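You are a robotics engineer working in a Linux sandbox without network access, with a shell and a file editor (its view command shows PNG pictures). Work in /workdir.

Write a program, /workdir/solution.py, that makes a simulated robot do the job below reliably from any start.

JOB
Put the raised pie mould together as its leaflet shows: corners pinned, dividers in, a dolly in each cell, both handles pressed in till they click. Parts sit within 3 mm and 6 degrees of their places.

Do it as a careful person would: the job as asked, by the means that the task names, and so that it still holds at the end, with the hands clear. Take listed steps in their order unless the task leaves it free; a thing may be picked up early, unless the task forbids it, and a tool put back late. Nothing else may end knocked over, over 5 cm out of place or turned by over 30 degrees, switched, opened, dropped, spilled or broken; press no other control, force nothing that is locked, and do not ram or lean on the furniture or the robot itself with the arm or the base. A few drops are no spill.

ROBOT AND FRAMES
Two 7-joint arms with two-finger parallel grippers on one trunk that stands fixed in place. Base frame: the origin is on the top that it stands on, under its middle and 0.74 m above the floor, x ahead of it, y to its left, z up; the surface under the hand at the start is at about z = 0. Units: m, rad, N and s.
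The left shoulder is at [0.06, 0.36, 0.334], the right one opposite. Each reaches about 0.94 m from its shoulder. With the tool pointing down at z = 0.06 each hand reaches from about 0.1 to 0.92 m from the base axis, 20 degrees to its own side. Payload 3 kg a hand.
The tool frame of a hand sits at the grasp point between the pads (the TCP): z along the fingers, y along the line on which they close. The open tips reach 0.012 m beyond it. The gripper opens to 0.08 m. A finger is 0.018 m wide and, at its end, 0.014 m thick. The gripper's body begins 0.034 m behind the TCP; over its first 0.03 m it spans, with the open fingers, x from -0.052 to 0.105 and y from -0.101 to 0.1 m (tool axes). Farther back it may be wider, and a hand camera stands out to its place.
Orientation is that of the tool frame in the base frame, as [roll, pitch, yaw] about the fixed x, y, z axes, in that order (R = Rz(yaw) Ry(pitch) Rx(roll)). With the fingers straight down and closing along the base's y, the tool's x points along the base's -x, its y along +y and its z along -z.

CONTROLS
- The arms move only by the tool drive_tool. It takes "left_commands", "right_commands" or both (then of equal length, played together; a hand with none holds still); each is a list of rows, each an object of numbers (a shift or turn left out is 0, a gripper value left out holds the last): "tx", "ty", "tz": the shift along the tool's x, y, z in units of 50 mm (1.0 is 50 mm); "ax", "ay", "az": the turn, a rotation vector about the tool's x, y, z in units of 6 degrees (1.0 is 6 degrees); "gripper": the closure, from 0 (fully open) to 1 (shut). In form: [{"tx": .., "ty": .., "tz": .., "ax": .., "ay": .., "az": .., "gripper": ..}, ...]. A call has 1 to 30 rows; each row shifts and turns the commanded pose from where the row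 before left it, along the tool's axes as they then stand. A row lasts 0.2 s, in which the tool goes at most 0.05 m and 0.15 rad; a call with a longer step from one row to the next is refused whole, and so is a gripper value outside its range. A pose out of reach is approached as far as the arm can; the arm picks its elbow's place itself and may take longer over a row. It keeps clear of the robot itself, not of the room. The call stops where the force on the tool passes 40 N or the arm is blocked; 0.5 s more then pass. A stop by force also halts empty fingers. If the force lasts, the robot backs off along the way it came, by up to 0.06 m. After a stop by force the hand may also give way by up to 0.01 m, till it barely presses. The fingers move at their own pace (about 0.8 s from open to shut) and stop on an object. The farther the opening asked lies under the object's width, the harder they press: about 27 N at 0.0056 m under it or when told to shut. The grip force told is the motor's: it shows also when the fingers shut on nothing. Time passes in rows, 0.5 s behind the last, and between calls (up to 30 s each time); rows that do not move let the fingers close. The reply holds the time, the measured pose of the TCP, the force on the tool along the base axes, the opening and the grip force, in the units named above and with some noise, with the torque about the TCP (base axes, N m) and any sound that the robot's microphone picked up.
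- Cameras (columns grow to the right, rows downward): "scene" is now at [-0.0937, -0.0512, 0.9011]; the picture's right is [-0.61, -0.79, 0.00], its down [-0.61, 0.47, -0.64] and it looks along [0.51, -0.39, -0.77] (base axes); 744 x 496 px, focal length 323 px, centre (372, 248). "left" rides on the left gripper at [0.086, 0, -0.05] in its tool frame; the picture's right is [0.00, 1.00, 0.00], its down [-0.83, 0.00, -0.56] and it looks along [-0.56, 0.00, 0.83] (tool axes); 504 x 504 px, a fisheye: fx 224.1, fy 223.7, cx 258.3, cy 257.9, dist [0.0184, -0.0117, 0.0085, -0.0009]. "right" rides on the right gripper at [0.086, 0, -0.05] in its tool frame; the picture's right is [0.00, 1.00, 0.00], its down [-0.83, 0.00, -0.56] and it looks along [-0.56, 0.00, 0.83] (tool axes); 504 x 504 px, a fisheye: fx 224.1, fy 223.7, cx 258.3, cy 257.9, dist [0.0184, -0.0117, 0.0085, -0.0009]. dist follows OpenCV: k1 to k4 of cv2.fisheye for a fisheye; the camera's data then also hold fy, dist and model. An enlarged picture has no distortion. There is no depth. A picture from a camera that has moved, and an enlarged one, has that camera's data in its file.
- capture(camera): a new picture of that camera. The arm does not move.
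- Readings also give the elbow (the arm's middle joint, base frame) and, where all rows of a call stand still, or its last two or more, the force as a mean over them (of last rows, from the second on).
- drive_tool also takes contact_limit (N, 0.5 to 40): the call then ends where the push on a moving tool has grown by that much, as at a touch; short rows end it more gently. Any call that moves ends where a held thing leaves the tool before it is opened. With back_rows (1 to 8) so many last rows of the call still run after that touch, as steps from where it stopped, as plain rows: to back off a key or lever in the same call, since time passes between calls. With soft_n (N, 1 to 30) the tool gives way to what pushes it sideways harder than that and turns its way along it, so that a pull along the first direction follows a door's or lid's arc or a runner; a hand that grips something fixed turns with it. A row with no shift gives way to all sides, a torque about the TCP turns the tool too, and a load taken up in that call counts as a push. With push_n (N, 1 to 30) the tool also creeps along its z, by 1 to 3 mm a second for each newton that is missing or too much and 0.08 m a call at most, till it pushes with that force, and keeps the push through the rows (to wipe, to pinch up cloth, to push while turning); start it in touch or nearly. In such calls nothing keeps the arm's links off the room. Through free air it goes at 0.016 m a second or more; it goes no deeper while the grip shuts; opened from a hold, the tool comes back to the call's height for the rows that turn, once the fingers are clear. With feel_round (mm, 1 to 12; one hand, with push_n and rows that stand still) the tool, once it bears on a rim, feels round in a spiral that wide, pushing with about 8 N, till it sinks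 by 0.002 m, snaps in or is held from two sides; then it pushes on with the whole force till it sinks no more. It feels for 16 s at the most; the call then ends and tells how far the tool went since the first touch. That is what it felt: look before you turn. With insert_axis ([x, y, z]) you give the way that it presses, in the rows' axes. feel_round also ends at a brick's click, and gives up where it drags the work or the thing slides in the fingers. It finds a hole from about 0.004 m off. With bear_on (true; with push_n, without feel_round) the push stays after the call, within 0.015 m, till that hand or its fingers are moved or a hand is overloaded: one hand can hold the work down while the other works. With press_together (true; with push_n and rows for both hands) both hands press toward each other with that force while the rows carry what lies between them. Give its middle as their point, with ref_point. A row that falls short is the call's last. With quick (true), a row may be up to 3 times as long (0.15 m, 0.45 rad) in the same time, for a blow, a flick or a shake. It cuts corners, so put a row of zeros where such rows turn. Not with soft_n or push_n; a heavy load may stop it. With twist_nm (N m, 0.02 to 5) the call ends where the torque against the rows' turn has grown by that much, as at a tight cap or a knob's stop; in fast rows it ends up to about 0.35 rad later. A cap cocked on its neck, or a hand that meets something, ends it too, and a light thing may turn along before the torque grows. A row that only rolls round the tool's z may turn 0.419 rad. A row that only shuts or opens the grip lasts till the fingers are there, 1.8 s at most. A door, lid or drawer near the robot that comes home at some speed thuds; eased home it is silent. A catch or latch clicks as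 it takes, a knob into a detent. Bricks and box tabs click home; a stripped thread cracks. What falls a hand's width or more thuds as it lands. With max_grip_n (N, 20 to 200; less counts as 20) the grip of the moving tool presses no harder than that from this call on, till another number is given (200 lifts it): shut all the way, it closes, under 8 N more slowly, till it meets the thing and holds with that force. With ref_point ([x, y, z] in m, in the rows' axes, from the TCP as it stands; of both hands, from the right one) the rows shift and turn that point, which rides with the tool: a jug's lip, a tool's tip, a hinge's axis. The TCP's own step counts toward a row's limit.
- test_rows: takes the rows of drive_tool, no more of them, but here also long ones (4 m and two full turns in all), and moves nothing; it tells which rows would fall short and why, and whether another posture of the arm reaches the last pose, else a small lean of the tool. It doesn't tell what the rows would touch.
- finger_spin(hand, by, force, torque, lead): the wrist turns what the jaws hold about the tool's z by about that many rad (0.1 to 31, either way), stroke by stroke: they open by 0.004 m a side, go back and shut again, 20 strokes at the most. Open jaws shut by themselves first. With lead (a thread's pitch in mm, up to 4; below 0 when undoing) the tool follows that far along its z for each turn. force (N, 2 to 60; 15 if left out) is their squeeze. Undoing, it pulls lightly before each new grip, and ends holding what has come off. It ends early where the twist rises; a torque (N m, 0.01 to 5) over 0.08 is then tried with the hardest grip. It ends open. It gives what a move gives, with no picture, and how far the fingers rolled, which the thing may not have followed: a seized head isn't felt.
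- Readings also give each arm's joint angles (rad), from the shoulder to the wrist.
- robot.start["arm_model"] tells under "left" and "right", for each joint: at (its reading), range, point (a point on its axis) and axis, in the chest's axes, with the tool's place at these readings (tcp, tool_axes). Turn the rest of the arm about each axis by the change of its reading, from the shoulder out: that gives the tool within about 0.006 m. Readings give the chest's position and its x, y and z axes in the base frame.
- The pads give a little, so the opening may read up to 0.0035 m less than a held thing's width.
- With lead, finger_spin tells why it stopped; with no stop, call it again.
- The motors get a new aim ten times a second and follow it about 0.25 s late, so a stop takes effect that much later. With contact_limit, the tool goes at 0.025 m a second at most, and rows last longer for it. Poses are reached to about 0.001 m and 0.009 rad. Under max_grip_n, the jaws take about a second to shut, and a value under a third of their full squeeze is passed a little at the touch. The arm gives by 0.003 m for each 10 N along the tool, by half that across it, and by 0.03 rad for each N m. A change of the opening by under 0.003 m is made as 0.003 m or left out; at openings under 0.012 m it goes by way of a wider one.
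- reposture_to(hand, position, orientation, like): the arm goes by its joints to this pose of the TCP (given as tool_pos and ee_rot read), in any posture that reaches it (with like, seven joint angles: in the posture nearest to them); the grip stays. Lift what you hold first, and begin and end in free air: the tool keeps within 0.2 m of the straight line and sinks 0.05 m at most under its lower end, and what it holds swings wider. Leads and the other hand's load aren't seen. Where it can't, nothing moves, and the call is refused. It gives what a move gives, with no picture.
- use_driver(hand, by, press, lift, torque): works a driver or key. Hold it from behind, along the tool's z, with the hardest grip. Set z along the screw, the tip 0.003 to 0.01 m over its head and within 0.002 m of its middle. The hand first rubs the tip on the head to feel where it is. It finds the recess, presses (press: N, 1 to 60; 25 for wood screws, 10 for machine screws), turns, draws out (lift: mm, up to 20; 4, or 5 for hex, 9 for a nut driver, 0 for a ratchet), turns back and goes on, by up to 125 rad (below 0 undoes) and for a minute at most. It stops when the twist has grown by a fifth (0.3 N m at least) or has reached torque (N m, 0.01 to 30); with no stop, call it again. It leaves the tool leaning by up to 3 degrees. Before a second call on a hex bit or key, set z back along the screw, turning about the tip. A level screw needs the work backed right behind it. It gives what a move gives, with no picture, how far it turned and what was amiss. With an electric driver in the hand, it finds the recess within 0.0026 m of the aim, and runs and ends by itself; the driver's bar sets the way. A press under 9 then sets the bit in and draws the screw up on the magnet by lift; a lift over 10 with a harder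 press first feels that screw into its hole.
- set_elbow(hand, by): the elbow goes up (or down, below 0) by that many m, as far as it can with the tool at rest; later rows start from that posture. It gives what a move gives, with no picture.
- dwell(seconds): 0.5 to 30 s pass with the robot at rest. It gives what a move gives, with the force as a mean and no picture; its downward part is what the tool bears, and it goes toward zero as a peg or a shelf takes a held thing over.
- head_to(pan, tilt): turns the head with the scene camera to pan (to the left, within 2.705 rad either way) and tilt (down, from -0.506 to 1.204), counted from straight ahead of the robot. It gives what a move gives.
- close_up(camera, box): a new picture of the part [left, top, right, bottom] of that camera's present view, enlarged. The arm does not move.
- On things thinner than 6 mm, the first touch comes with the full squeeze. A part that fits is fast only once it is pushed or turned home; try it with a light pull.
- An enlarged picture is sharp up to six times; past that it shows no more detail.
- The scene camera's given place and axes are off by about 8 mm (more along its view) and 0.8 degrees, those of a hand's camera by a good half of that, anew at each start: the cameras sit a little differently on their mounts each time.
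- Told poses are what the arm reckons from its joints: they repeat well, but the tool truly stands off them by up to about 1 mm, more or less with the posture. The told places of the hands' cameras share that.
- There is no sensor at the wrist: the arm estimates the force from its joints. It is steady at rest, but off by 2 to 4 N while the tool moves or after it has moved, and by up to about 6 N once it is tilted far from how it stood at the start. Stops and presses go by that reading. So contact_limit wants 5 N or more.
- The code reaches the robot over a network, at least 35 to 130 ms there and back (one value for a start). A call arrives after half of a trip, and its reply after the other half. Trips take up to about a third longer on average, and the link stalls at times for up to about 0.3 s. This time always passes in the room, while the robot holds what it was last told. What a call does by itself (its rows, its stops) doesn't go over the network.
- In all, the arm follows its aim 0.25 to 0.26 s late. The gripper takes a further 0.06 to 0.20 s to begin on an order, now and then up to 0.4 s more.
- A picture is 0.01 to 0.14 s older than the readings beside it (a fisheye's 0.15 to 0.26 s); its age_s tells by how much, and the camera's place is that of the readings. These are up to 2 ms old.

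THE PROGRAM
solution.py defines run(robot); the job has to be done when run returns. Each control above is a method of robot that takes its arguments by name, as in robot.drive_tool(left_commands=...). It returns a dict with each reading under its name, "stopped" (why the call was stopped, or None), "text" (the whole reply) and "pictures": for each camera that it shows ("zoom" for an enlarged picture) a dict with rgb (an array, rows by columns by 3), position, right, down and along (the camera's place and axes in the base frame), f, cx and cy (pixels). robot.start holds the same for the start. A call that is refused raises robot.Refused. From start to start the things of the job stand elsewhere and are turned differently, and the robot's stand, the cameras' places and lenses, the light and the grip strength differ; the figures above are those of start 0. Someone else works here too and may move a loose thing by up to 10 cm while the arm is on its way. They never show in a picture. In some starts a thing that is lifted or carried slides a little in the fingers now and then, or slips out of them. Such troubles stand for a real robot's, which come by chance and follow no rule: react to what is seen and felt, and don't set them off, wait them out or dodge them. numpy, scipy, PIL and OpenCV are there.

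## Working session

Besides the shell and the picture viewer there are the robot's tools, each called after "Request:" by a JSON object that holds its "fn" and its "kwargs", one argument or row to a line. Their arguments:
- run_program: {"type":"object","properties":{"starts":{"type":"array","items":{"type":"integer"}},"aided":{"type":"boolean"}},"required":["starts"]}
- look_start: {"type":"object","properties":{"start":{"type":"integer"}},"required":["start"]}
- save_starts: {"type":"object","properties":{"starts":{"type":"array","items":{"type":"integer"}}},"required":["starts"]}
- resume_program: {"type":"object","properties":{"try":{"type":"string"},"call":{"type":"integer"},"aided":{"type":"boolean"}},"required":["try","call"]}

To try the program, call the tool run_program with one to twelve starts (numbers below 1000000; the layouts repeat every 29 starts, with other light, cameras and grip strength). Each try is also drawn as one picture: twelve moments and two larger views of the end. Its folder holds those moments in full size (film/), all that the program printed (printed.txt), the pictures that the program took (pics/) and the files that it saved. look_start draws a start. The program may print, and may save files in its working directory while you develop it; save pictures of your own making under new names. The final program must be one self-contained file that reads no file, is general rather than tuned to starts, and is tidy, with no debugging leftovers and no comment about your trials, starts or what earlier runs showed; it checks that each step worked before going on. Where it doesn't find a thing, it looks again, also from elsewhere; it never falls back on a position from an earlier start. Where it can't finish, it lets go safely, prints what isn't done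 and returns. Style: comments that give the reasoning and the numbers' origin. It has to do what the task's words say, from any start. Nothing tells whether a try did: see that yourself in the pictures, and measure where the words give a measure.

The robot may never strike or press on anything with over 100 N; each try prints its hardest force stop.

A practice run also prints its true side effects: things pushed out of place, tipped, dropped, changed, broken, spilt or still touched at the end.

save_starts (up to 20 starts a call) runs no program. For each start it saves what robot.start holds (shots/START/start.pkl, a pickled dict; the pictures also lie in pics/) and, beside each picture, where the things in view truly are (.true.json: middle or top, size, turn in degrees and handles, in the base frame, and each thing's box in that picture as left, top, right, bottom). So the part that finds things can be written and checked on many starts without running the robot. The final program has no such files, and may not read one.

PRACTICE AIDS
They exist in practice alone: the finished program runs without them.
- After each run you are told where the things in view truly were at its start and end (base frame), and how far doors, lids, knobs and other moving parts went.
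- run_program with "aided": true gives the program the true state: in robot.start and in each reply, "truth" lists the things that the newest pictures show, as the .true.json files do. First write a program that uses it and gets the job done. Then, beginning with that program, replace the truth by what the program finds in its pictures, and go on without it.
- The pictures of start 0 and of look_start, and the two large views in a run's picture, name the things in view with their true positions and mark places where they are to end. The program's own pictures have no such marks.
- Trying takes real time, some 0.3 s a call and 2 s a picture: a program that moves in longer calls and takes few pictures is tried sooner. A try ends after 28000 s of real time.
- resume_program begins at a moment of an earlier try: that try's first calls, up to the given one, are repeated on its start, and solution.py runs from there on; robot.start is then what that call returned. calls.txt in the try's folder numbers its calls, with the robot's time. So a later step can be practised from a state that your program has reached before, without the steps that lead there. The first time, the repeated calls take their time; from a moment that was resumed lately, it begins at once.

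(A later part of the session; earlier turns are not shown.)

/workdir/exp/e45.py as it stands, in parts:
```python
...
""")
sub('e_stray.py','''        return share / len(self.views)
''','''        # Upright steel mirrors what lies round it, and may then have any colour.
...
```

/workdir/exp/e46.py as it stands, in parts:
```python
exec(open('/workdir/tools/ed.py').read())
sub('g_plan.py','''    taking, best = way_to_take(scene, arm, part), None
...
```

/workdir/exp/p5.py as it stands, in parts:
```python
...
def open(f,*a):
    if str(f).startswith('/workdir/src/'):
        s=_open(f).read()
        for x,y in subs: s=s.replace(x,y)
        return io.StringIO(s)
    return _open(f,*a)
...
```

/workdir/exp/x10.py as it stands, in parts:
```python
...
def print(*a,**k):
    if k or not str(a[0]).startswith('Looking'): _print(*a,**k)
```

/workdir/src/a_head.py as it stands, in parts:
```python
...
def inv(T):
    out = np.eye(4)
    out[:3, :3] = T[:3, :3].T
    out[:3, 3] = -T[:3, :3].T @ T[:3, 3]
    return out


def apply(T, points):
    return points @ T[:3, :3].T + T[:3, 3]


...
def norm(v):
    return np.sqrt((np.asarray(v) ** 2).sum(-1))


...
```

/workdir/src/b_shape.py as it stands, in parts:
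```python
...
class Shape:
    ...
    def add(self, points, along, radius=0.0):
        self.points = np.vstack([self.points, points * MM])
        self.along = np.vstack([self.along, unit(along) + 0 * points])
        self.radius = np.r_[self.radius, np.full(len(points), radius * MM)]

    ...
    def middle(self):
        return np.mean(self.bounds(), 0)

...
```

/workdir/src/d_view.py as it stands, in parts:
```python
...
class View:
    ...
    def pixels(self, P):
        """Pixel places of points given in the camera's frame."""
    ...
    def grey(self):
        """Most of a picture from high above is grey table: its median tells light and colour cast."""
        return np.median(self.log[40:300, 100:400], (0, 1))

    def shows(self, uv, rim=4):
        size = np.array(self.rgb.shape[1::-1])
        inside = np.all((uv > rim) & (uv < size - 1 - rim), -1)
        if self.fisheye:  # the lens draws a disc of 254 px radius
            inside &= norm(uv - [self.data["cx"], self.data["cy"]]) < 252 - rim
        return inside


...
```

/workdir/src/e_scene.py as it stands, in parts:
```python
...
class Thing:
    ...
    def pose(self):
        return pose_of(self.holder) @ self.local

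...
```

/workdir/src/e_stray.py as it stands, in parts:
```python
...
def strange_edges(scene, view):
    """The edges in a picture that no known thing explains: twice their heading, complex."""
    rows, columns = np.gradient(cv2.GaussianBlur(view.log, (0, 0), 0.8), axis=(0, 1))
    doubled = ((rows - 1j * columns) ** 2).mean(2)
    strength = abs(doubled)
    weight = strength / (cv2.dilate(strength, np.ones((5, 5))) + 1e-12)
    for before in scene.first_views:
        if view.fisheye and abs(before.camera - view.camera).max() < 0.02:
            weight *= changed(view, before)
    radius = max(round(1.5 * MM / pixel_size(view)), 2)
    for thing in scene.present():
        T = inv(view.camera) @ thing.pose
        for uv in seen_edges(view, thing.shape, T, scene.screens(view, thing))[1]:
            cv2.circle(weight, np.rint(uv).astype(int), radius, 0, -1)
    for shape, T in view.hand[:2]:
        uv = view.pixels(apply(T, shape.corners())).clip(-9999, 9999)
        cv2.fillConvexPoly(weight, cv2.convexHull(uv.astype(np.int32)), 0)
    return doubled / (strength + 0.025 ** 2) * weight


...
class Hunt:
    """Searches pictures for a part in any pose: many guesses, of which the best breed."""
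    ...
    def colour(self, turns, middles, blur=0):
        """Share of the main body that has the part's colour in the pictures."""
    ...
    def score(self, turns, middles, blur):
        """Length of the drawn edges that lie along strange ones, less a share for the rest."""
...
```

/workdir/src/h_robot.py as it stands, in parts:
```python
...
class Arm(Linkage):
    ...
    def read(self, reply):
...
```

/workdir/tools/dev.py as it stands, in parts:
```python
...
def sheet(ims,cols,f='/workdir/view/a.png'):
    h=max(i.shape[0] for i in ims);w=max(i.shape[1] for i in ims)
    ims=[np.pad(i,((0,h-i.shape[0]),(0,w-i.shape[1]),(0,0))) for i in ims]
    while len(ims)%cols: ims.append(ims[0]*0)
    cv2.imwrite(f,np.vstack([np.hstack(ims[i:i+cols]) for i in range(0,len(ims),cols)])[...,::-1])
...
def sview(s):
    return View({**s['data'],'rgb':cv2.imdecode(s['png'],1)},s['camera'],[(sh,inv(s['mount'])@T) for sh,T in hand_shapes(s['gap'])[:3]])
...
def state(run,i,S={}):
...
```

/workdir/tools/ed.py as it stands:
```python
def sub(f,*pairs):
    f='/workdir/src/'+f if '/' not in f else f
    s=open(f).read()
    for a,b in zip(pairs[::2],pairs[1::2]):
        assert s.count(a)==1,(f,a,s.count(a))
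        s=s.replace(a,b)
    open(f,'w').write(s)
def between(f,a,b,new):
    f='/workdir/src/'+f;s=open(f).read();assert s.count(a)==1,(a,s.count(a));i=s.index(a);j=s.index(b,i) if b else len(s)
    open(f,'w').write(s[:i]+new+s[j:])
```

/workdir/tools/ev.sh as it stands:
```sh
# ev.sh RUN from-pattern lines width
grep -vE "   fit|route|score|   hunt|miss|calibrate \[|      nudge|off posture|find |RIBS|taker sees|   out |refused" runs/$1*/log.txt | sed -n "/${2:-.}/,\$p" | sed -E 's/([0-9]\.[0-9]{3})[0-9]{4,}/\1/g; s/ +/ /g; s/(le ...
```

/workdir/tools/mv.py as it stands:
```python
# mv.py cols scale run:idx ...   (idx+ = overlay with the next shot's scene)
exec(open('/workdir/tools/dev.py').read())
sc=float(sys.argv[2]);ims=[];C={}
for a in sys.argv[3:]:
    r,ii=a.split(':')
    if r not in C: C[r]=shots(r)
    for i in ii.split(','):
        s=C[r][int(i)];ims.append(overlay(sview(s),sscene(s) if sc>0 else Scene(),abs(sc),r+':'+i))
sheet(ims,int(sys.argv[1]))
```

```bash
cd /workdir && for s in 166 169 173; do echo == $s; sh tools/ev.sh 048_start$s . 2000 125 | sed -n '/TROUBLE/,$p' | grep -vE "SEEK.* (0 0|0\.[012][0-9]* [0-9.]*)$|patted|press|seat|HOLD" | head -34; done
```

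```text
== 166
[31] TROUBLE the long wall has slipped out of the fingers
[41] TROUBLE the arm does not take the posture that was planned
[65] SEEK long wall [ 0.501 -0.523 0.018] [-0.007 1. -0.018] 0.402 133.957
[68] NUDGE block [ 0.491 -0.648 0.003] [-0.034 0.021] [-0.3 -0.004 -0.954]
[84] SEEK long wall [ 0.334 -0.253 0.083] [0.748 0.533 0.396] 0.307 10.836
[85] SEEK long wall [-0.001 -0.755 0.077] [-0.834 -0.46 -0.306] 0.395 56.274
[95] SEEK long wall [ 0.11 -0.771 0.048] [-0.374 -0.494 -0.785] 0.343 37.535
[101] TROUBLE the long wall is not to be seen
[130] TROUBLE the long wall is not to be seen
[157] SEEK long wall [ 0.536 -0.401 0.099] [-0.944 0.098 -0.314] 0.399 99.181
[157] PICK 3.548 0.071 [-0.027 0.001 0.035] [ 0.585 -0.808 -0.062]
[159] gap 0.0 [ 0.8 -1.6 1. ]
[159] TROUBLE the fingers shut to 0.0 mm on the long wall
[166] SEEK long wall [ 0.377 -0.423 0.02 ] [-0.029 1. -0.003] 0.404 122.140
[166] TROUBLE the hand has no way to get at the long wall
[190] SEEK long wall [ 0.543 -0.532 0.063] [-0.002 0.161 -0.987] 0.505 125.760
[193] NUDGE long wall [ 0.511 -0.478 0.045] [ 0.013 -0.048] [-0.038 -0.004 -0.999]
[201] SEEK long wall [ 0.549 -0.537 0.055] [ 0.004 -0.211 -0.978] 0.371 161.286
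[201] TROUBLE the hand has no way to get at the long wall
[208] SEEK long wall [ 0.549 -0.536 0.054] [ 0.012 -0.2 -0.98 ] 0.402 163.603
[208] TROUBLE the hand has no way to get at the long wall
[215] SEEK long wall [ 0.55 -0.54 0.054] [-0.008 0.215 -0.977] 0.408 140.106
[215] TROUBLE the hand has no way to get at the long wall
[222] SEEK long wall [ 0.55 -0.54 0.054] [-0.005 -0.22 -0.976] 0.407 154.965
[222] TROUBLE the hand has no way to get at the long wall
[229] SEEK long wall [ 0.55 -0.537 0.051] [ 0.002 -0.229 -0.963] 0.363 105.505
[235] SEEK long wall [-0.014 0.116 0.029] [-0.065 0.885 0.461] 0.372 57.649
[237] SEEK long wall [-0.022 -0.264 0.07 ] [ 0.704 -0.128 -0.699] 0.360 52.509
[243] SEEK long wall [ 0.552 -0.506 0.054] [0.012 0.431 0.902] 0.387 124.065
[243] NUDGE long wall [ 0.538 -0.564 0.052] [0.014 0.05 ] [ 0.667 0.025 -0.745]
[254] SEEK long wall [ 0.499 -0.423 0.022] [ 0.028 0.999 -0.028] 0.342 160.301
[267] SEEK long wall [ 0.119 -0.78 0.019] [-0.326 -0.225 0.918] 0.349 38.574
[269] SEEK long wall [ 0.094 -0.787 0.028] [-0.286 -0.256 0.923] 0.340 48.390
[273] SEEK long wall [ 0.066 -0.752 0.091] [-0.889 -0.447 -0.1 ] 0.366 58.202
== 169
[94] TROUBLE the arm was stopped on its way
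[103] SEEK handle [ 0.347 -0.165 0.021] [-0.006 -0.069 -0.998] 0.349 120.698
[104] SEEK handle [ 0.548 -0.542 0.017] [-0.008 -0.007 -1. ] 0.639 89.342
[104] NUDGE handle [ 0.506 -0.545 0.016] [ 0.03 -0. ] [-0.1 -0.356 -0.929]
[112] SEEK handle [0.682 0.338 0.02 ] [-0.273 0.446 0.852] 0.570 59.723
[112] TROUBLE the hand has no way to get at the handle
[121] SEEK handle [ 0.333 -0.277 0.026] [ 0.029 -0.982 0.187] 0.419 87.380
[121] TROUBLE the hand has no way to get at the handle
[139] TROUBLE the handle is not to be seen
[145] SEEK handle [ 0.346 -0.283 0.024] [ 0.008 -0.171 -0.985] 0.380 84.975
[145] NUDGE handle [ 0.363 -0.24 0.026] [-0.012 -0.019] [-0.442 0.052 -0.896]
[146] TROUBLE the handle is not where it was
[164] TROUBLE the handle is not to be seen
[178] SEEK handle [ 0.551 -0.542 0.017] [-0.005 0.005 -1. ] 0.589 96.160
[178] NUDGE handle [ 0.509 -0.546 0.012] [0.036 0.001] [-0.031 -0.43 -0.902]
[183] SEEK handle [ 0.574 -0.53 0.008] [0.002 1. 0.003] 0.687 93.569
[183] NUDGE handle [ 0.521 -0.506 0.003] [ 0.022 -0.004] [ 0.001 -0.002 -1. ]
[184] TROUBLE the handle is not where it was
[188] SEEK handle [ 0.57 -0.532 0.011] [-0.004 0.955 -0.298] 0.322 98.600
[189] SEEK handle [0.685 0.264 0.008] [-0.045 -0.388 -0.92 ] 0.314 39.143
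[195] SEEK handle [ 0.333 -0.28 0.027] [-0.008 0.972 0.235] 0.424 126.291
[195] TROUBLE the hand has no way to get at the handle
[201] SEEK handle [ 0.336 -0.283 0.019] [-0.021 0.954 0.298] 0.319 68.480
[202] SEEK handle [ 0.571 -0.531 0.011] [-0.013 0.953 -0.303] 0.338 101.482
[216] TROUBLE the handle is not to be seen
[223] SEEK handle [ 0.572 -0.53 0.012] [-0.007 0.92 -0.391] 0.406 90.288
[224] SEEK handle [ 0.407 -0.578 0.023] [ 0.137 -0.352 0.926] 0.325 49.301
[231] TROUBLE the handle is not to be seen
[237] SEEK handle [ 0.574 -0.531 0.001] [0.049 0.999 0.013] 0.645 134.488
[237] NUDGE handle [ 0.527 -0.523 0.003] [ 0.022 -0.009] [ 0.02 -0.291 -0.956]
[242] SEEK handle [ 0.586 -0.53 0.012] [ 0.051 0.943 -0.33 ] 0.503 103.164
[242] TROUBLE the handle lies where the hand has no grip on it
[246] SEEK handle [ 0.588 -0.53 0.005] [ 0.063 0.998 -0.031] 0.753 87.752
[246] TROUBLE the handle lies where the hand has no grip on it
== 173
[73] TROUBLE the dolly has slipped out of the fingers
[80] SEEK dolly [ 0.195 -0.555 0.023] [-0.03 1. 0.001] 0.490 176.427
[80] PICK 2.410 0.044 [-0. 0.003 0.04 ] [ 0.002 -0.994 0.11 ]
[82] gap 0.0449 [1.3 0.4 0.3]
[83] PASS left 25.063 0.044 [-0. -0. 0.016] [ 0. 0.987 -0.163] True
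[87] STALE
[88] PASS left 23.613 0.044 [ 0. -0. 0.024] [ 0. 0.961 -0.277] True
[91] gap 0.0449 [ 2.9 1.7 -3.3]
[92] PASS right 3.320 0.027 [0. 0. 0.076] [-0.166 -0.402 -0.9 ] False
[95] gap 0.0271 [ 0.5 0.6 -0.7]
[96] MOVE dolly base [0. 0.] cost 2.1 lean 0.45 t 734.5
[104] MOVE dolly base [-0.059 0. ] cost 2.1 lean 0.30 t 772.1
[106] gap 0.0271 [ 1.2 -0.4 1. ]
[110] MOVE handle base [0.12 0. ] cost 3.0 lean 0.45 t 818.3
[112] gap 0.0479 [1.2 2.1 1. ]
[113] SLID 1
[115] HEARD heard: snap 856.3
[116] tow 5.922 None None
[116] tow 5.922 None None
[116] MOVE handle block [-0.041 -0.047] cost 2.3 lean -0.35 t 862.2
[118] gap 0.0158 [2.2 0. 1.2]
[118] HEARD heard: thud 909.2
[118] STOP stopped in row 6 (right hand): the held thing left the tool; the commanded pose is now the measured one [ 1.5 0. -
[118] TROUBLE the handle has slipped out of the fingers
[124] SEEK handle [ 0.546 -0.753 0.008] [ 0.003 1. -0.015] 0.596 155.821
[124] TROUBLE the hand has no way to get at the handle
[130] SEEK handle [ 0.546 -0.753 0.008] [-0.006 1. 0.022] 0.581 128.386
[130] TROUBLE the hand has no way to get at the handle
[137] SEEK handle [ 0.546 -0.753 0.008] [-0.003 1. 0.021] 0.642 153.279
[137] TROUBLE the hand has no way to get at the handle
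[143] SEEK handle [ 0.545 -0.753 0.007] [-0.008 1. 0.006] 0.524 116.079
[143] TROUBLE the hand has no way to get at the handle
[149] SEEK handle [ 0.546 -0.75 0.013] [-0.017 0.946 -0.323] 0.377 132.282
[149] TROUBLE the hand has no way to get at the handle
```

```bash
cd /workdir && python tools/mv.py 3 1.0 048_start166:31,64 048_start169:94,103 048_start173:118,123; sh tools/ev.sh 048_start166 . 2000 125 | grep -B7 -m1 TROUBLE;  sh tools/ev.sh 048_start169 . 2000 125 | grep -B5 -m1 TROUBLE; python tools/mo.py 048_start169 94 | head -8;python tools/mo.py 048_start166 31 | head -5
```

```text
[24] seat [2.1 0. 0.536] [3.2 1.7 0.8]
[26] tow 8.066 [-0.06 0.075] 1.020e-17
[28] gap 0.0041 [ 2.4 1.5 -0.4]
[28] towed [-1.7 3.9 1.7] 0.0041 [-0.001 0. -0. ]
[29] MOVE long wall base [ 0. -0.032] cost 1.9 lean 0.45 t 196.6
[31] gap 0.0041 [1.5 0. 1.8]
[31] STOP stopped in row 5 (right hand): the held thing left the tool; the commanded pose is now the measured one [-0.6 -0.8 
[31] TROUBLE the long wall has slipped out of the fingers
[92] tow 7.204 None None
[92] MOVE handle block [-0.041 -0.047] cost 5.0 lean 0.00 t 689.1
[94] gap 0.016 [-0.2 0.4 2.3]
[94] HEARD heard: thud 742.2
[94] STOP stopped (right hand): the held thing left the tool; the commanded pose is now the measured one [-0.4 0.7 -0.5] 0.0
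[94] TROUBLE the arm was stopped on its way
439 refused 0 [0.84 1.32 3.57 0.67] [-0.49 -0.14 -0.01  0.29  0.78]
169 8 right 3.4 +1.0 [ 0.5   0.12  0.57  2.43 -1.94 -0.08 -1.43] [ 0.51 -0.12  0.31  2.61 -0.82  0.56 -0.57] off 0.02
169 210 right 2.3 +0.9 [ 0.37 -0.24 -0.01  2.78 -0.52  0.82 -0.8 ] [ 0.8   0.15 -0.    2.36 -0.5   1.21 -0.45] off 0.04
169 32 right 3.2 +0.8 [-0.2  -0.08  1.13  2.44 -1.7   0.58 -0.73] [-0.04 -0.14  0.28  2.62 -2.25 -0.16 -1.89] off 0.13
169 288 right 2.2 +0.8 [ 0.41 -0.05 -0.13  2.62 -0.36  0.9  -0.5 ] [ 0.64  0.29  0.02  2.21 -0.26  1.31 -0.23] off 0.04
169 351 right 1.9 +0.8 [ 0.17 -0.07 -0.04  2.66 -0.42  0.86 -0.58] [ 0.38  0.05 -0.01  2.5  -0.38  1.04 -0.4 ] off 0.10
169 252 right 2.3 +0.8 [ 0.3  -0.13 -0.04  2.62 -0.34  0.97 -0.55] [ 0.49  0.26  0.01  2.16 -0.01  1.42 -0.01] off 0.01
169 239 right 2.5 +0.8 [-0.18 -0.38  0.03  2.4  -0.03  1.41 -0.14] [ 0.3  -0.28  0.1   2.31  0.14  1.39  0.35] off 0.01
655 refused 28 [0.88 1.32 3.27 0.56] [-0.49 -0.17 -0.01  0.54  2.34]
166 237 right 12.5 +10.6 [ 1.95 -0.49  0.44  2.96 -0.02  1.29 -0.34] [ 2.26 -1.05  0.08  2.8   0.16  1.51  0.45] off 0.05
166 314 right 5.2 +3.7 [ 1.87 -1.23  0.38  2.92 -1.59  0.07 -0.11] [ 1.91 -1.58  0.12  2.92 -1.31  0.18  0.02] off 3.03
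166 38 right 5.0 +3.3 [ 1.1  -1.08 -0.12  2.91  1.51  0.58  1.27] [ 1.56 -1.44  0.14  2.76  1.98  0.08  1.64] off 3.52
166 124 right 6.0 +3.0 [ 0.19 -0.68 -0.24  2.85 -1.77  0.2  -0.5 ] [-0.37 -1.27 -0.22  2.82 -1.42  0.78  1.08] off 3.56Traceback (most recent call last):
  File "/workdir/tools/mo.py", line 17, in <module>
    for i in sorted(np.flatnonzero(A[:,1]>0),key=lambda i:-off[i])[:int(sys.argv[2])]: print(*R[i][:3],A[i,10:17],A[i,17:]-A[i,10:17])
                                                                                       ~~~~~^^^^^^^^^^^^^^^^^^^^^^^^^^^^^^^^^^^^^^^^^^
BrokenPipeError: [Errno 32] Broken pipe
```

View /workdir/view/a.png

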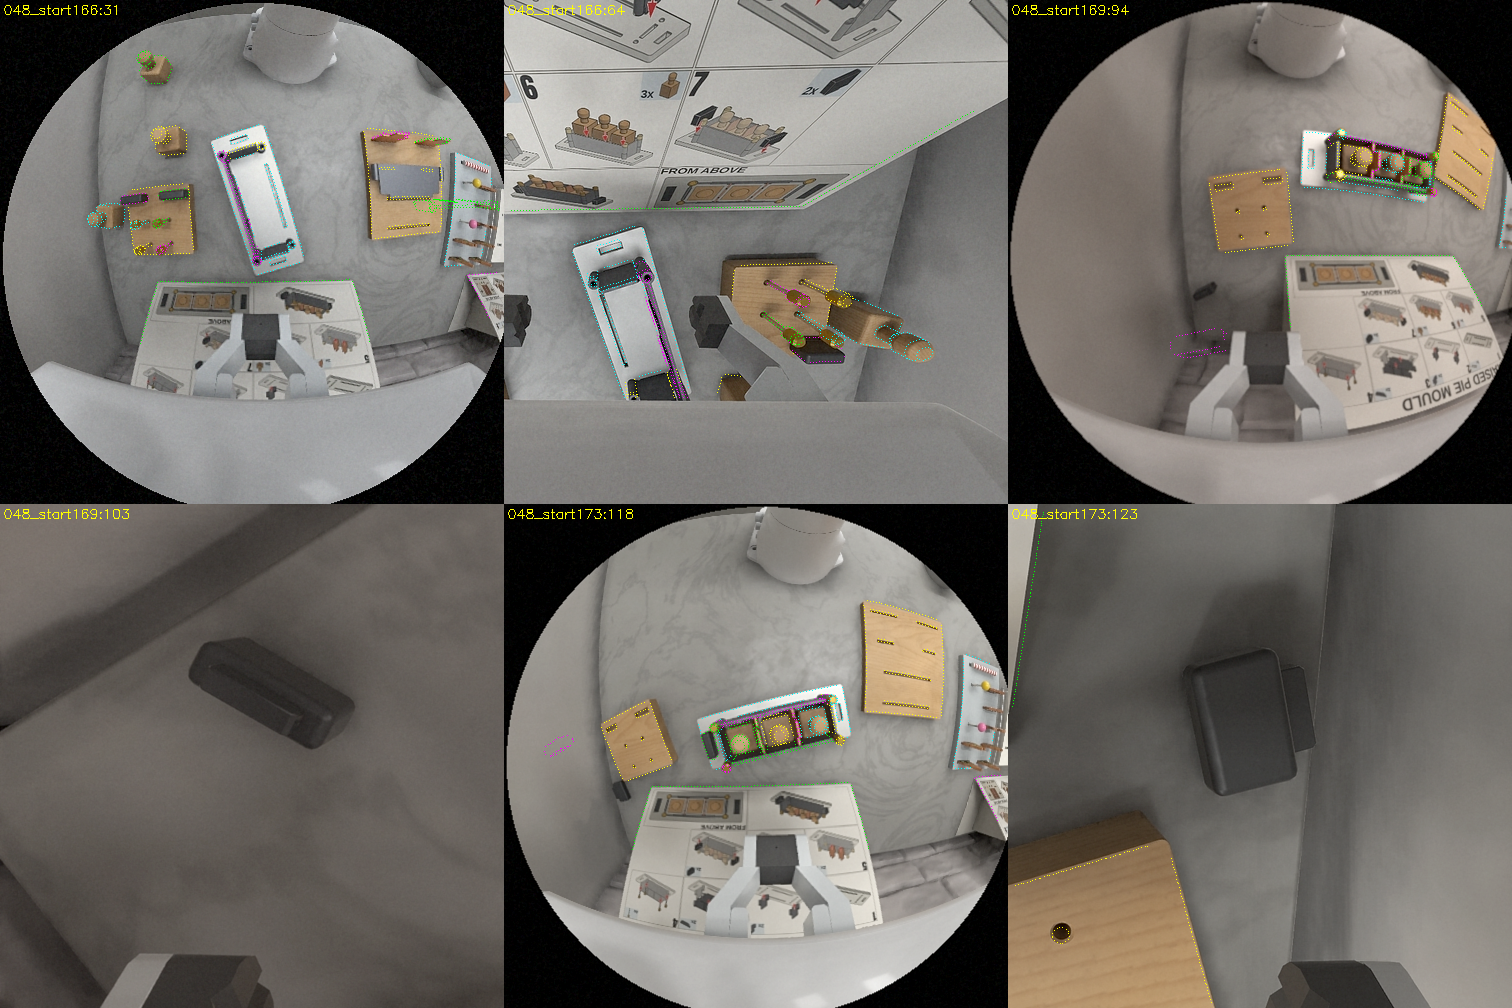

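```bash
cd /workdir && sed -n '/TROUBLE/,$p' runs/048_start166/log.txt | grep -E "hunt|SEEK|TROUBLE|KNOCK" | sed -E 's/([0-9]\.[0-9]{3})[0-9]{4,}/\1/g; s/ +/ /g' | head -16; cat > exp/w16.py <<'EOF'
exec(open('/workdir/tools/dev.py').read())
sc,a,S=state('048_start166',34);part=next(t for t in sc.things if t.lost)
V=[sview(s) for s in S[31:34]];h=Hunt(sc,part,V)
print(len(sc.first_views),sc.first_views[0].grey(),[v.grey() for v in V])
T=np.array([0.31,-0.11,0.026]);ims=[]
for v,e,t in zip(V,h.edges,h.tints):
    uv=v.pixels(apply(inv(v.camera),T[None]))[0].round().astype(int);im=v.log[uv[1]-3:uv[1]+4,uv[0]-3:uv[0]+4].mean((0,1))-sc.first_views[0].grey();print(uv,im.mean(),im[0]-im[2])
    ims+=[v.rgb,np.dstack([abs(e)*255,abs(e)*255,t*200]).astype(np.uint8)]
sheet([i[60:330,60:480] for i in ims],2)
EOF
OMP_NUM_THREADS=1 python exp/w16.py; grep -n -A6 "def grey" src/d_view.py
```

```text
[31] TROUBLE the long wall has slipped out of the fingers
[35] hunt long wall [0.07 0.06 0.06 0.06] [-0.019 -0.196 0.082]
[38] hunt long wall [0.2 0.19 0.19 0.18] [-0.039 -0.2 -0.019]
[38] SEEK long wall [-0.017 -0.193 0.082] [-0.638 0.763 -0.101] 0 0
[38] hunt long wall [0.03 0.03 0.03 0.03] [-0.016 -0.158 0.083]
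[40] hunt long wall [0.18 0.17 0.17 0.17] [-0.037 -0.136 -0.014]
[40] SEEK long wall [-0.015 -0.16 0.086] [ 0.645 0.755 -0.12 ] 0 0
[40] hunt long wall [0.07 0.06 0.05 0.05] [-0.024 -0.099 0.072]
[41] TROUBLE the arm does not take the posture that was planned
[45] hunt long wall [0.05 0.05 0.05 0.05] [-0.038 -0.238 0.055]
[47] hunt long wall [0.15 0.14 0.14 0.14] [-0.032 -0.257 0.085]
[47] hunt long wall [0.13 0.13 0.12 0.12] [-0.026 -0.277 0.038]
[47] hunt long wall [0.16 0.16 0.16 0.16] [-0.032 -0.263 0.057]
[47] SEEK long wall [-0.035 -0.257 0.083] [ 0.69 -0.232 -0.686] 0.294 62.606
[47] hunt long wall [0.02 0.02 0.01 0.01] [-0.027 -0.279 0.065]
[49] hunt long wall [0.18 0.18 0.17 0.17] [-0.042 -0.248 0.007]
4 [4.913 4.898 4.875] [array([4.852, 4.828, 4.796], dtype=float32), array([4.984, 4.977, 4.913], dtype=float32), array([4.927, 4.89 , 4.868], dtype=float32)]
[412 180] -0.07435322 -0.14299965
[300 167] 0.22596328 -0.1306839
[157 171] -0.33115658 -0.1280613
25:    def grey(self):
26-        """Most of a picture from high above is grey table: its median tells light and colour cast."""
27-        return np.median(self.log[40:300, 100:400], (0, 1))
28-
29-    def shows(self, uv, rim=4):
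30-        size = np.array(self.rgb.shape[1::-1])
31-        inside = np.all((uv > rim) & (uv < size - 1 - rim), -1)
```

View /workdir/view/a.png

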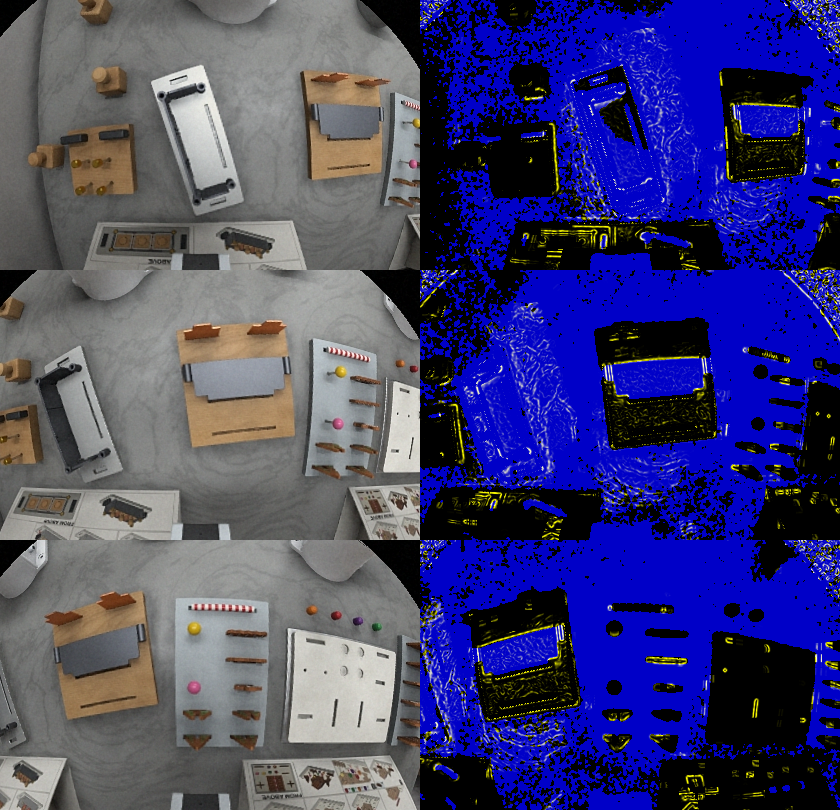

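```bash
cd /workdir && sed -n 1,45p src/d_view.py; python - <<'EOF'
exec(open('/workdir/tools/ed.py').read())
sub('e_stray.py',"""    for before in scene.first_views:
        if view.fisheye and""","""    weight *= view.shows(np.dstack(np.indices(weight.shape)[::-1]))  # round a fisheye is only grain
    for before in scene.first_views:
        if view.fisheye and""")
EOF
cat > exp/w17.py <<'EOF'
exec(open('/workdir/tools/dev.py').read())
note=lambda *a:0
rows=[]
for f in sorted(glob.glob('runs/04[3458]_*/log.txt')):
    run=f.split('/')[1];seen=set();last=0
    for l in open(f):
        m=re.match(r'\[(\d+)\] SEEK (.*?) \[(.*?)\] \[(.*?)\] (\S+) (\S+)',l)
        if not m: continue
        n=int(m[1]);mid=np.array(m[3].split(),float);key=tuple((mid*50).round())
        if float(m[5])<.37 or key in seen or n>350: continue
        sc2,a,S=state(run,n);sc,a,S=state(run,n-1)
        k=[i for i,t in enumerate(sc2.things) if t.name==m[2] and not t.lost and norm(apply(t.pose,t.shape.middle())-mid)<.008]
        if not k: continue
        seen.add(key);part=sc.things[k[0]];T=sc2.things[k[0]].pose;T=pose(mid-apply(T,part.shape.middle()))@T
        V=[sview(s) for s in S[n-3:n]];V=[v for v in V if v.shows(v.pixels(apply(inv(v.camera),mid[None])),30)[0] and norm(v.camera[:3,3]-mid)<.27]
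        if not V: continue
        h=Hunt(sc,part,V);R,M=T[None,:3,:3],mid[None];c=h.colour(R,M)[0]
        rows.append((h.score(R,M,.001)[0]/np.sqrt(h.colour(R,M,.001)[0]+.01),'%s:%d %s %s s%.2f e%.0f c%.1f v%d%s'%(run[1:3]+run[-4:],n,m[2][:5],(mid*100).round().astype(int).tolist(),float(m[5]),float(m[6]),c,len(V),' seat'*(not sc2.things[k[0]].astray))))
    state.__defaults__[0].clear()
rows.sort()
for r in rows[:42]: print('%.2f %s'%r)
print(len(rows),np.round([r[0] for r in rows[42:]],2))
EOF
OMP_NUM_THREADS=1 python exp/w17.py
```

```text
# -------------------------------------------------------------------------- pictures

class View:
    """One picture, the pose of its camera and the (shape, pose) pairs of the hand in it."""

    def __init__(self, picture, camera, hand=()):
        self.data, self.camera, self.hand = picture, camera, list(hand)
        self.rgb = np.asarray(picture["rgb"])
        # Ratios of brightness do not depend on the light; the 12 keeps grain in the dark low.
        self.log = np.log(self.rgb.astype(np.float32) + 12)
        self.fisheye = picture.get("model") == "fisheye"

    def pixels(self, P):
        """Pixel places of points given in the camera's frame."""
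        d = self.data
        if self.fisheye:
            r = np.hypot(P[..., 0], P[..., 1]) + 1e-12
            angle = np.arctan2(r, P[..., 2])
            scale = angle * np.polyval([*d["dist"][::-1], 1], np.minimum(angle, 1.6) ** 2) / r
        else:
            scale = 1 / np.maximum(P[..., 2], 1e-6)
        centre = [d["cx"] - 0.5, d["cy"] - 0.5]  # arrays count from a pixel's middle
        return P[..., :2] * scale[..., None] * [d["f"], d.get("fy", d["f"])] + centre

    def grey(self):
        """Most of a picture from high above is grey table: its median tells light and colour cast."""
        return np.median(self.log[40:300, 100:400], (0, 1))

    def shows(self, uv, rim=4):
        size = np.array(self.rgb.shape[1::-1])
        inside = np.all((uv > rim) & (uv < size - 1 - rim), -1)
        if self.fisheye:  # the lens draws a disc of 254 px radius
            inside &= norm(uv - [self.data["cx"], self.data["cy"]]) < 252 - rim
        return inside


def seen_edges(view, shape, T, screens):
    """Edge points of a shape (T: shape to camera) that the view shows, 3 px or more apart."""
    eye = inv(T)[:3, 3]
    points = shape.edges_from(eye)
    uv = view.pixels(apply(T, points))
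    run = view.pixels(apply(T, points + shape.along * Shape.STEP * MM)) - uv
    length = np.minimum(norm(run), 3) * view.shows(uv)
    keep = np.flatnonzero(np.diff(np.floor(np.cumsum(length) / 3), prepend=0))
    keep = keep[~shape.hides(eye, points[keep], -0.1 * MM)]
0.00 44t143:106 pin [37, -74, 5] s0.61 e141 c1.0 v3 seat
0.00 48t166:166 long  [38, -42, 2] s0.40 e122 c0.9 v3
0.02 44t144:52 long  [-1, -2, 1] s0.46 e75 c1.0 v1
0.04 48t166:327 long  [54, -50, 10] s0.40 e105 c0.5 v3
0.04 48t166:347 long  [54, -50, 7] s0.50 e143 c0.5 v2
0.05 48t166:190 long  [54, -53, 6] s0.51 e126 c0.5 v3
0.05 48t166:215 long  [55, -54, 5] s0.41 e140 c0.5 v3
0.08 48t166:243 long  [55, -51, 5] s0.39 e124 c0.4 v3
0.08 48t166:157 long  [54, -40, 10] s0.40 e99 c0.8 v3
0.14 44t140:127 pin [39, -47, 5] s0.56 e101 c1.0 v3 seat
0.18 44t149:254 short [55, -38, 4] s0.42 e125 c0.5 v3
0.18 43t141:55 pin [40, -81, 5] s0.69 e149 c1.0 v3 seat
0.18 48t166:302 long  [54, -51, 6] s0.41 e138 c0.5 v2
0.19 44t149:280 short [55, -36, 5] s0.41 e133 c0.5 v3
0.20 44t147:37 short [52, -52, 5] s0.40 e133 c0.5 v3
0.20 44t142:50 short [5, -2, 2] s0.37 e82 c1.0 v2
0.22 44t149:30 short [54, -36, 5] s0.42 e124 c0.5 v3
0.23 44t143:129 divid [24, -31, 5] s0.59 e148 c1.0 v3 seat
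0.23 44t144:215 long  [38, -13, 9] s0.39 e83 c0.5 v3
0.24 44t140:204 dolly [14, -53, 2] s0.60 e96 c1.0 v1
0.24 44t149:135 short [54, -39, 5] s0.40 e131 c0.6 v3
0.25 44t142:75 short [49, -38, 4] s0.41 e127 c0.8 v3
0.25 44t146:22 short [38, -8, 4] s0.38 e125 c0.7 v3
0.27 43t148:32 long  [38, 6, 2] s0.65 e319 c0.7 v3
0.27 44t140:76 long  [45, 0, 1] s0.63 e254 c1.0 v3
0.29 48t169:183 handl [57, -53, 1] s0.69 e94 c1.0 v1
0.32 48t169:104 handl [55, -54, 2] s0.64 e89 c1.0 v1
0.32 44t146:125 long  [36, -8, 2] s0.65 e270 c1.0 v3
0.33 43t146:107 handl [36, -44, 1] s0.65 e209 c1.0 v1
0.38 48t169:178 handl [55, -54, 2] s0.59 e96 c1.0 v1
0.39 48t169:242 handl [59, -53, 1] s0.50 e103 c1.0 v1
0.43 44t146:54 short [34, -8, 4] s0.37 e117 c1.0 v3
0.44 44t146:14 short [35, -8, 5] s0.46 e158 c0.5 v3
0.46 44t143:62 long  [43, -36, 2] s0.62 e307 c1.0 v3
0.49 44t146:61 short [35, -13, 4] s0.55 e184 c1.0 v3
0.49 43t140:157 divid [13, 25, 0] s0.83 e151 c1.0 v1
0.53 44t146:78 long  [45, -9, 2] s0.50 e314 c1.0 v3
0.55 44t146:291 handl [36, -57, 4] s0.45 e98 c0.8 v3 seat
0.56 45t156:73 dolly [33, -47, 2] s0.48 e177 c1.0 v3
0.57 48t173:149 handl [55, -75, 1] s0.38 e132 c1.0 v2
0.57 44t143:179 dolly [16, -65, 4] s0.38 e132 c1.0 v3 seat
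0.57 45t163:93 handl [39, -63, 4] s0.51 e104 c0.8 v3 seat
85 [0.57 0.59 0.61 0.63 0.63 0.67 0.69 0.7  0.7  0.73 0.73 0.75 0.75 0.76 0.77 0.79 0.8  0.8  0.81 0.82 0.83 0.83 0.83 0.85 0.89 0.9  0.93 1.02 1.04 1.07 1.1  1.13 1.19 1.22 1.29 1.31 1.32 1.35 1.35
 1.39 1.42 1.48 1.58]
```

```bash
cd /workdir; ls; wc -l src/*.py; ls tools exp | head -80
```

```text
bak
cases.json
exp
pics
runs
shots
solution.py
src
start0
tools
view
   107 src/a_head.py
   110 src/b_shape.py
   260 src/c_parts.py
   153 src/d_view.py
   358 src/e_scene.py
   200 src/e_stray.py
   205 src/f_arm.py
   330 src/g_plan.py
   279 src/g_rescue.py
   146 src/h_robot.py
   716 src/i_job.py
  2864 total
exp:
a1.py
a2.py
a3.py
a4.py
b1.py
b2.py
b3.py
c1.py
c2.py
c3.py
c4.py
c5.py
d1.py
d2.py
d3.py
d4.py
d5.py
e1.py
e2.py
e3.py
e4.py
e45.py
e46.py
e5.py
e6.py
e7.py
e8.py
f1.py
g1.py
h1.py
h2.py
h3.py
h4.py
h5.py
h6.py
h7.py
h8.py
h9.py
k1.py
k2.py
k3.py
k4.py
kin.py
l1.py
lib.py
m1.py
m2.py
m3.py
m4.py
m5.py
m6.py
m7.py
m8.py
m9.py
mount.pkl
mounts2.pkl
p0.py
p1.py
p2.py
p3.py
p4.py
p5.py
p6.py
p7.py
pnp.pkl
r1.py
r2.py
rooms.pkl
s0.py
s1.py
s2.py
s3.py
u1.py
u2.py
u3.py
u4.py
u5.py
u6.py
u7.py
```

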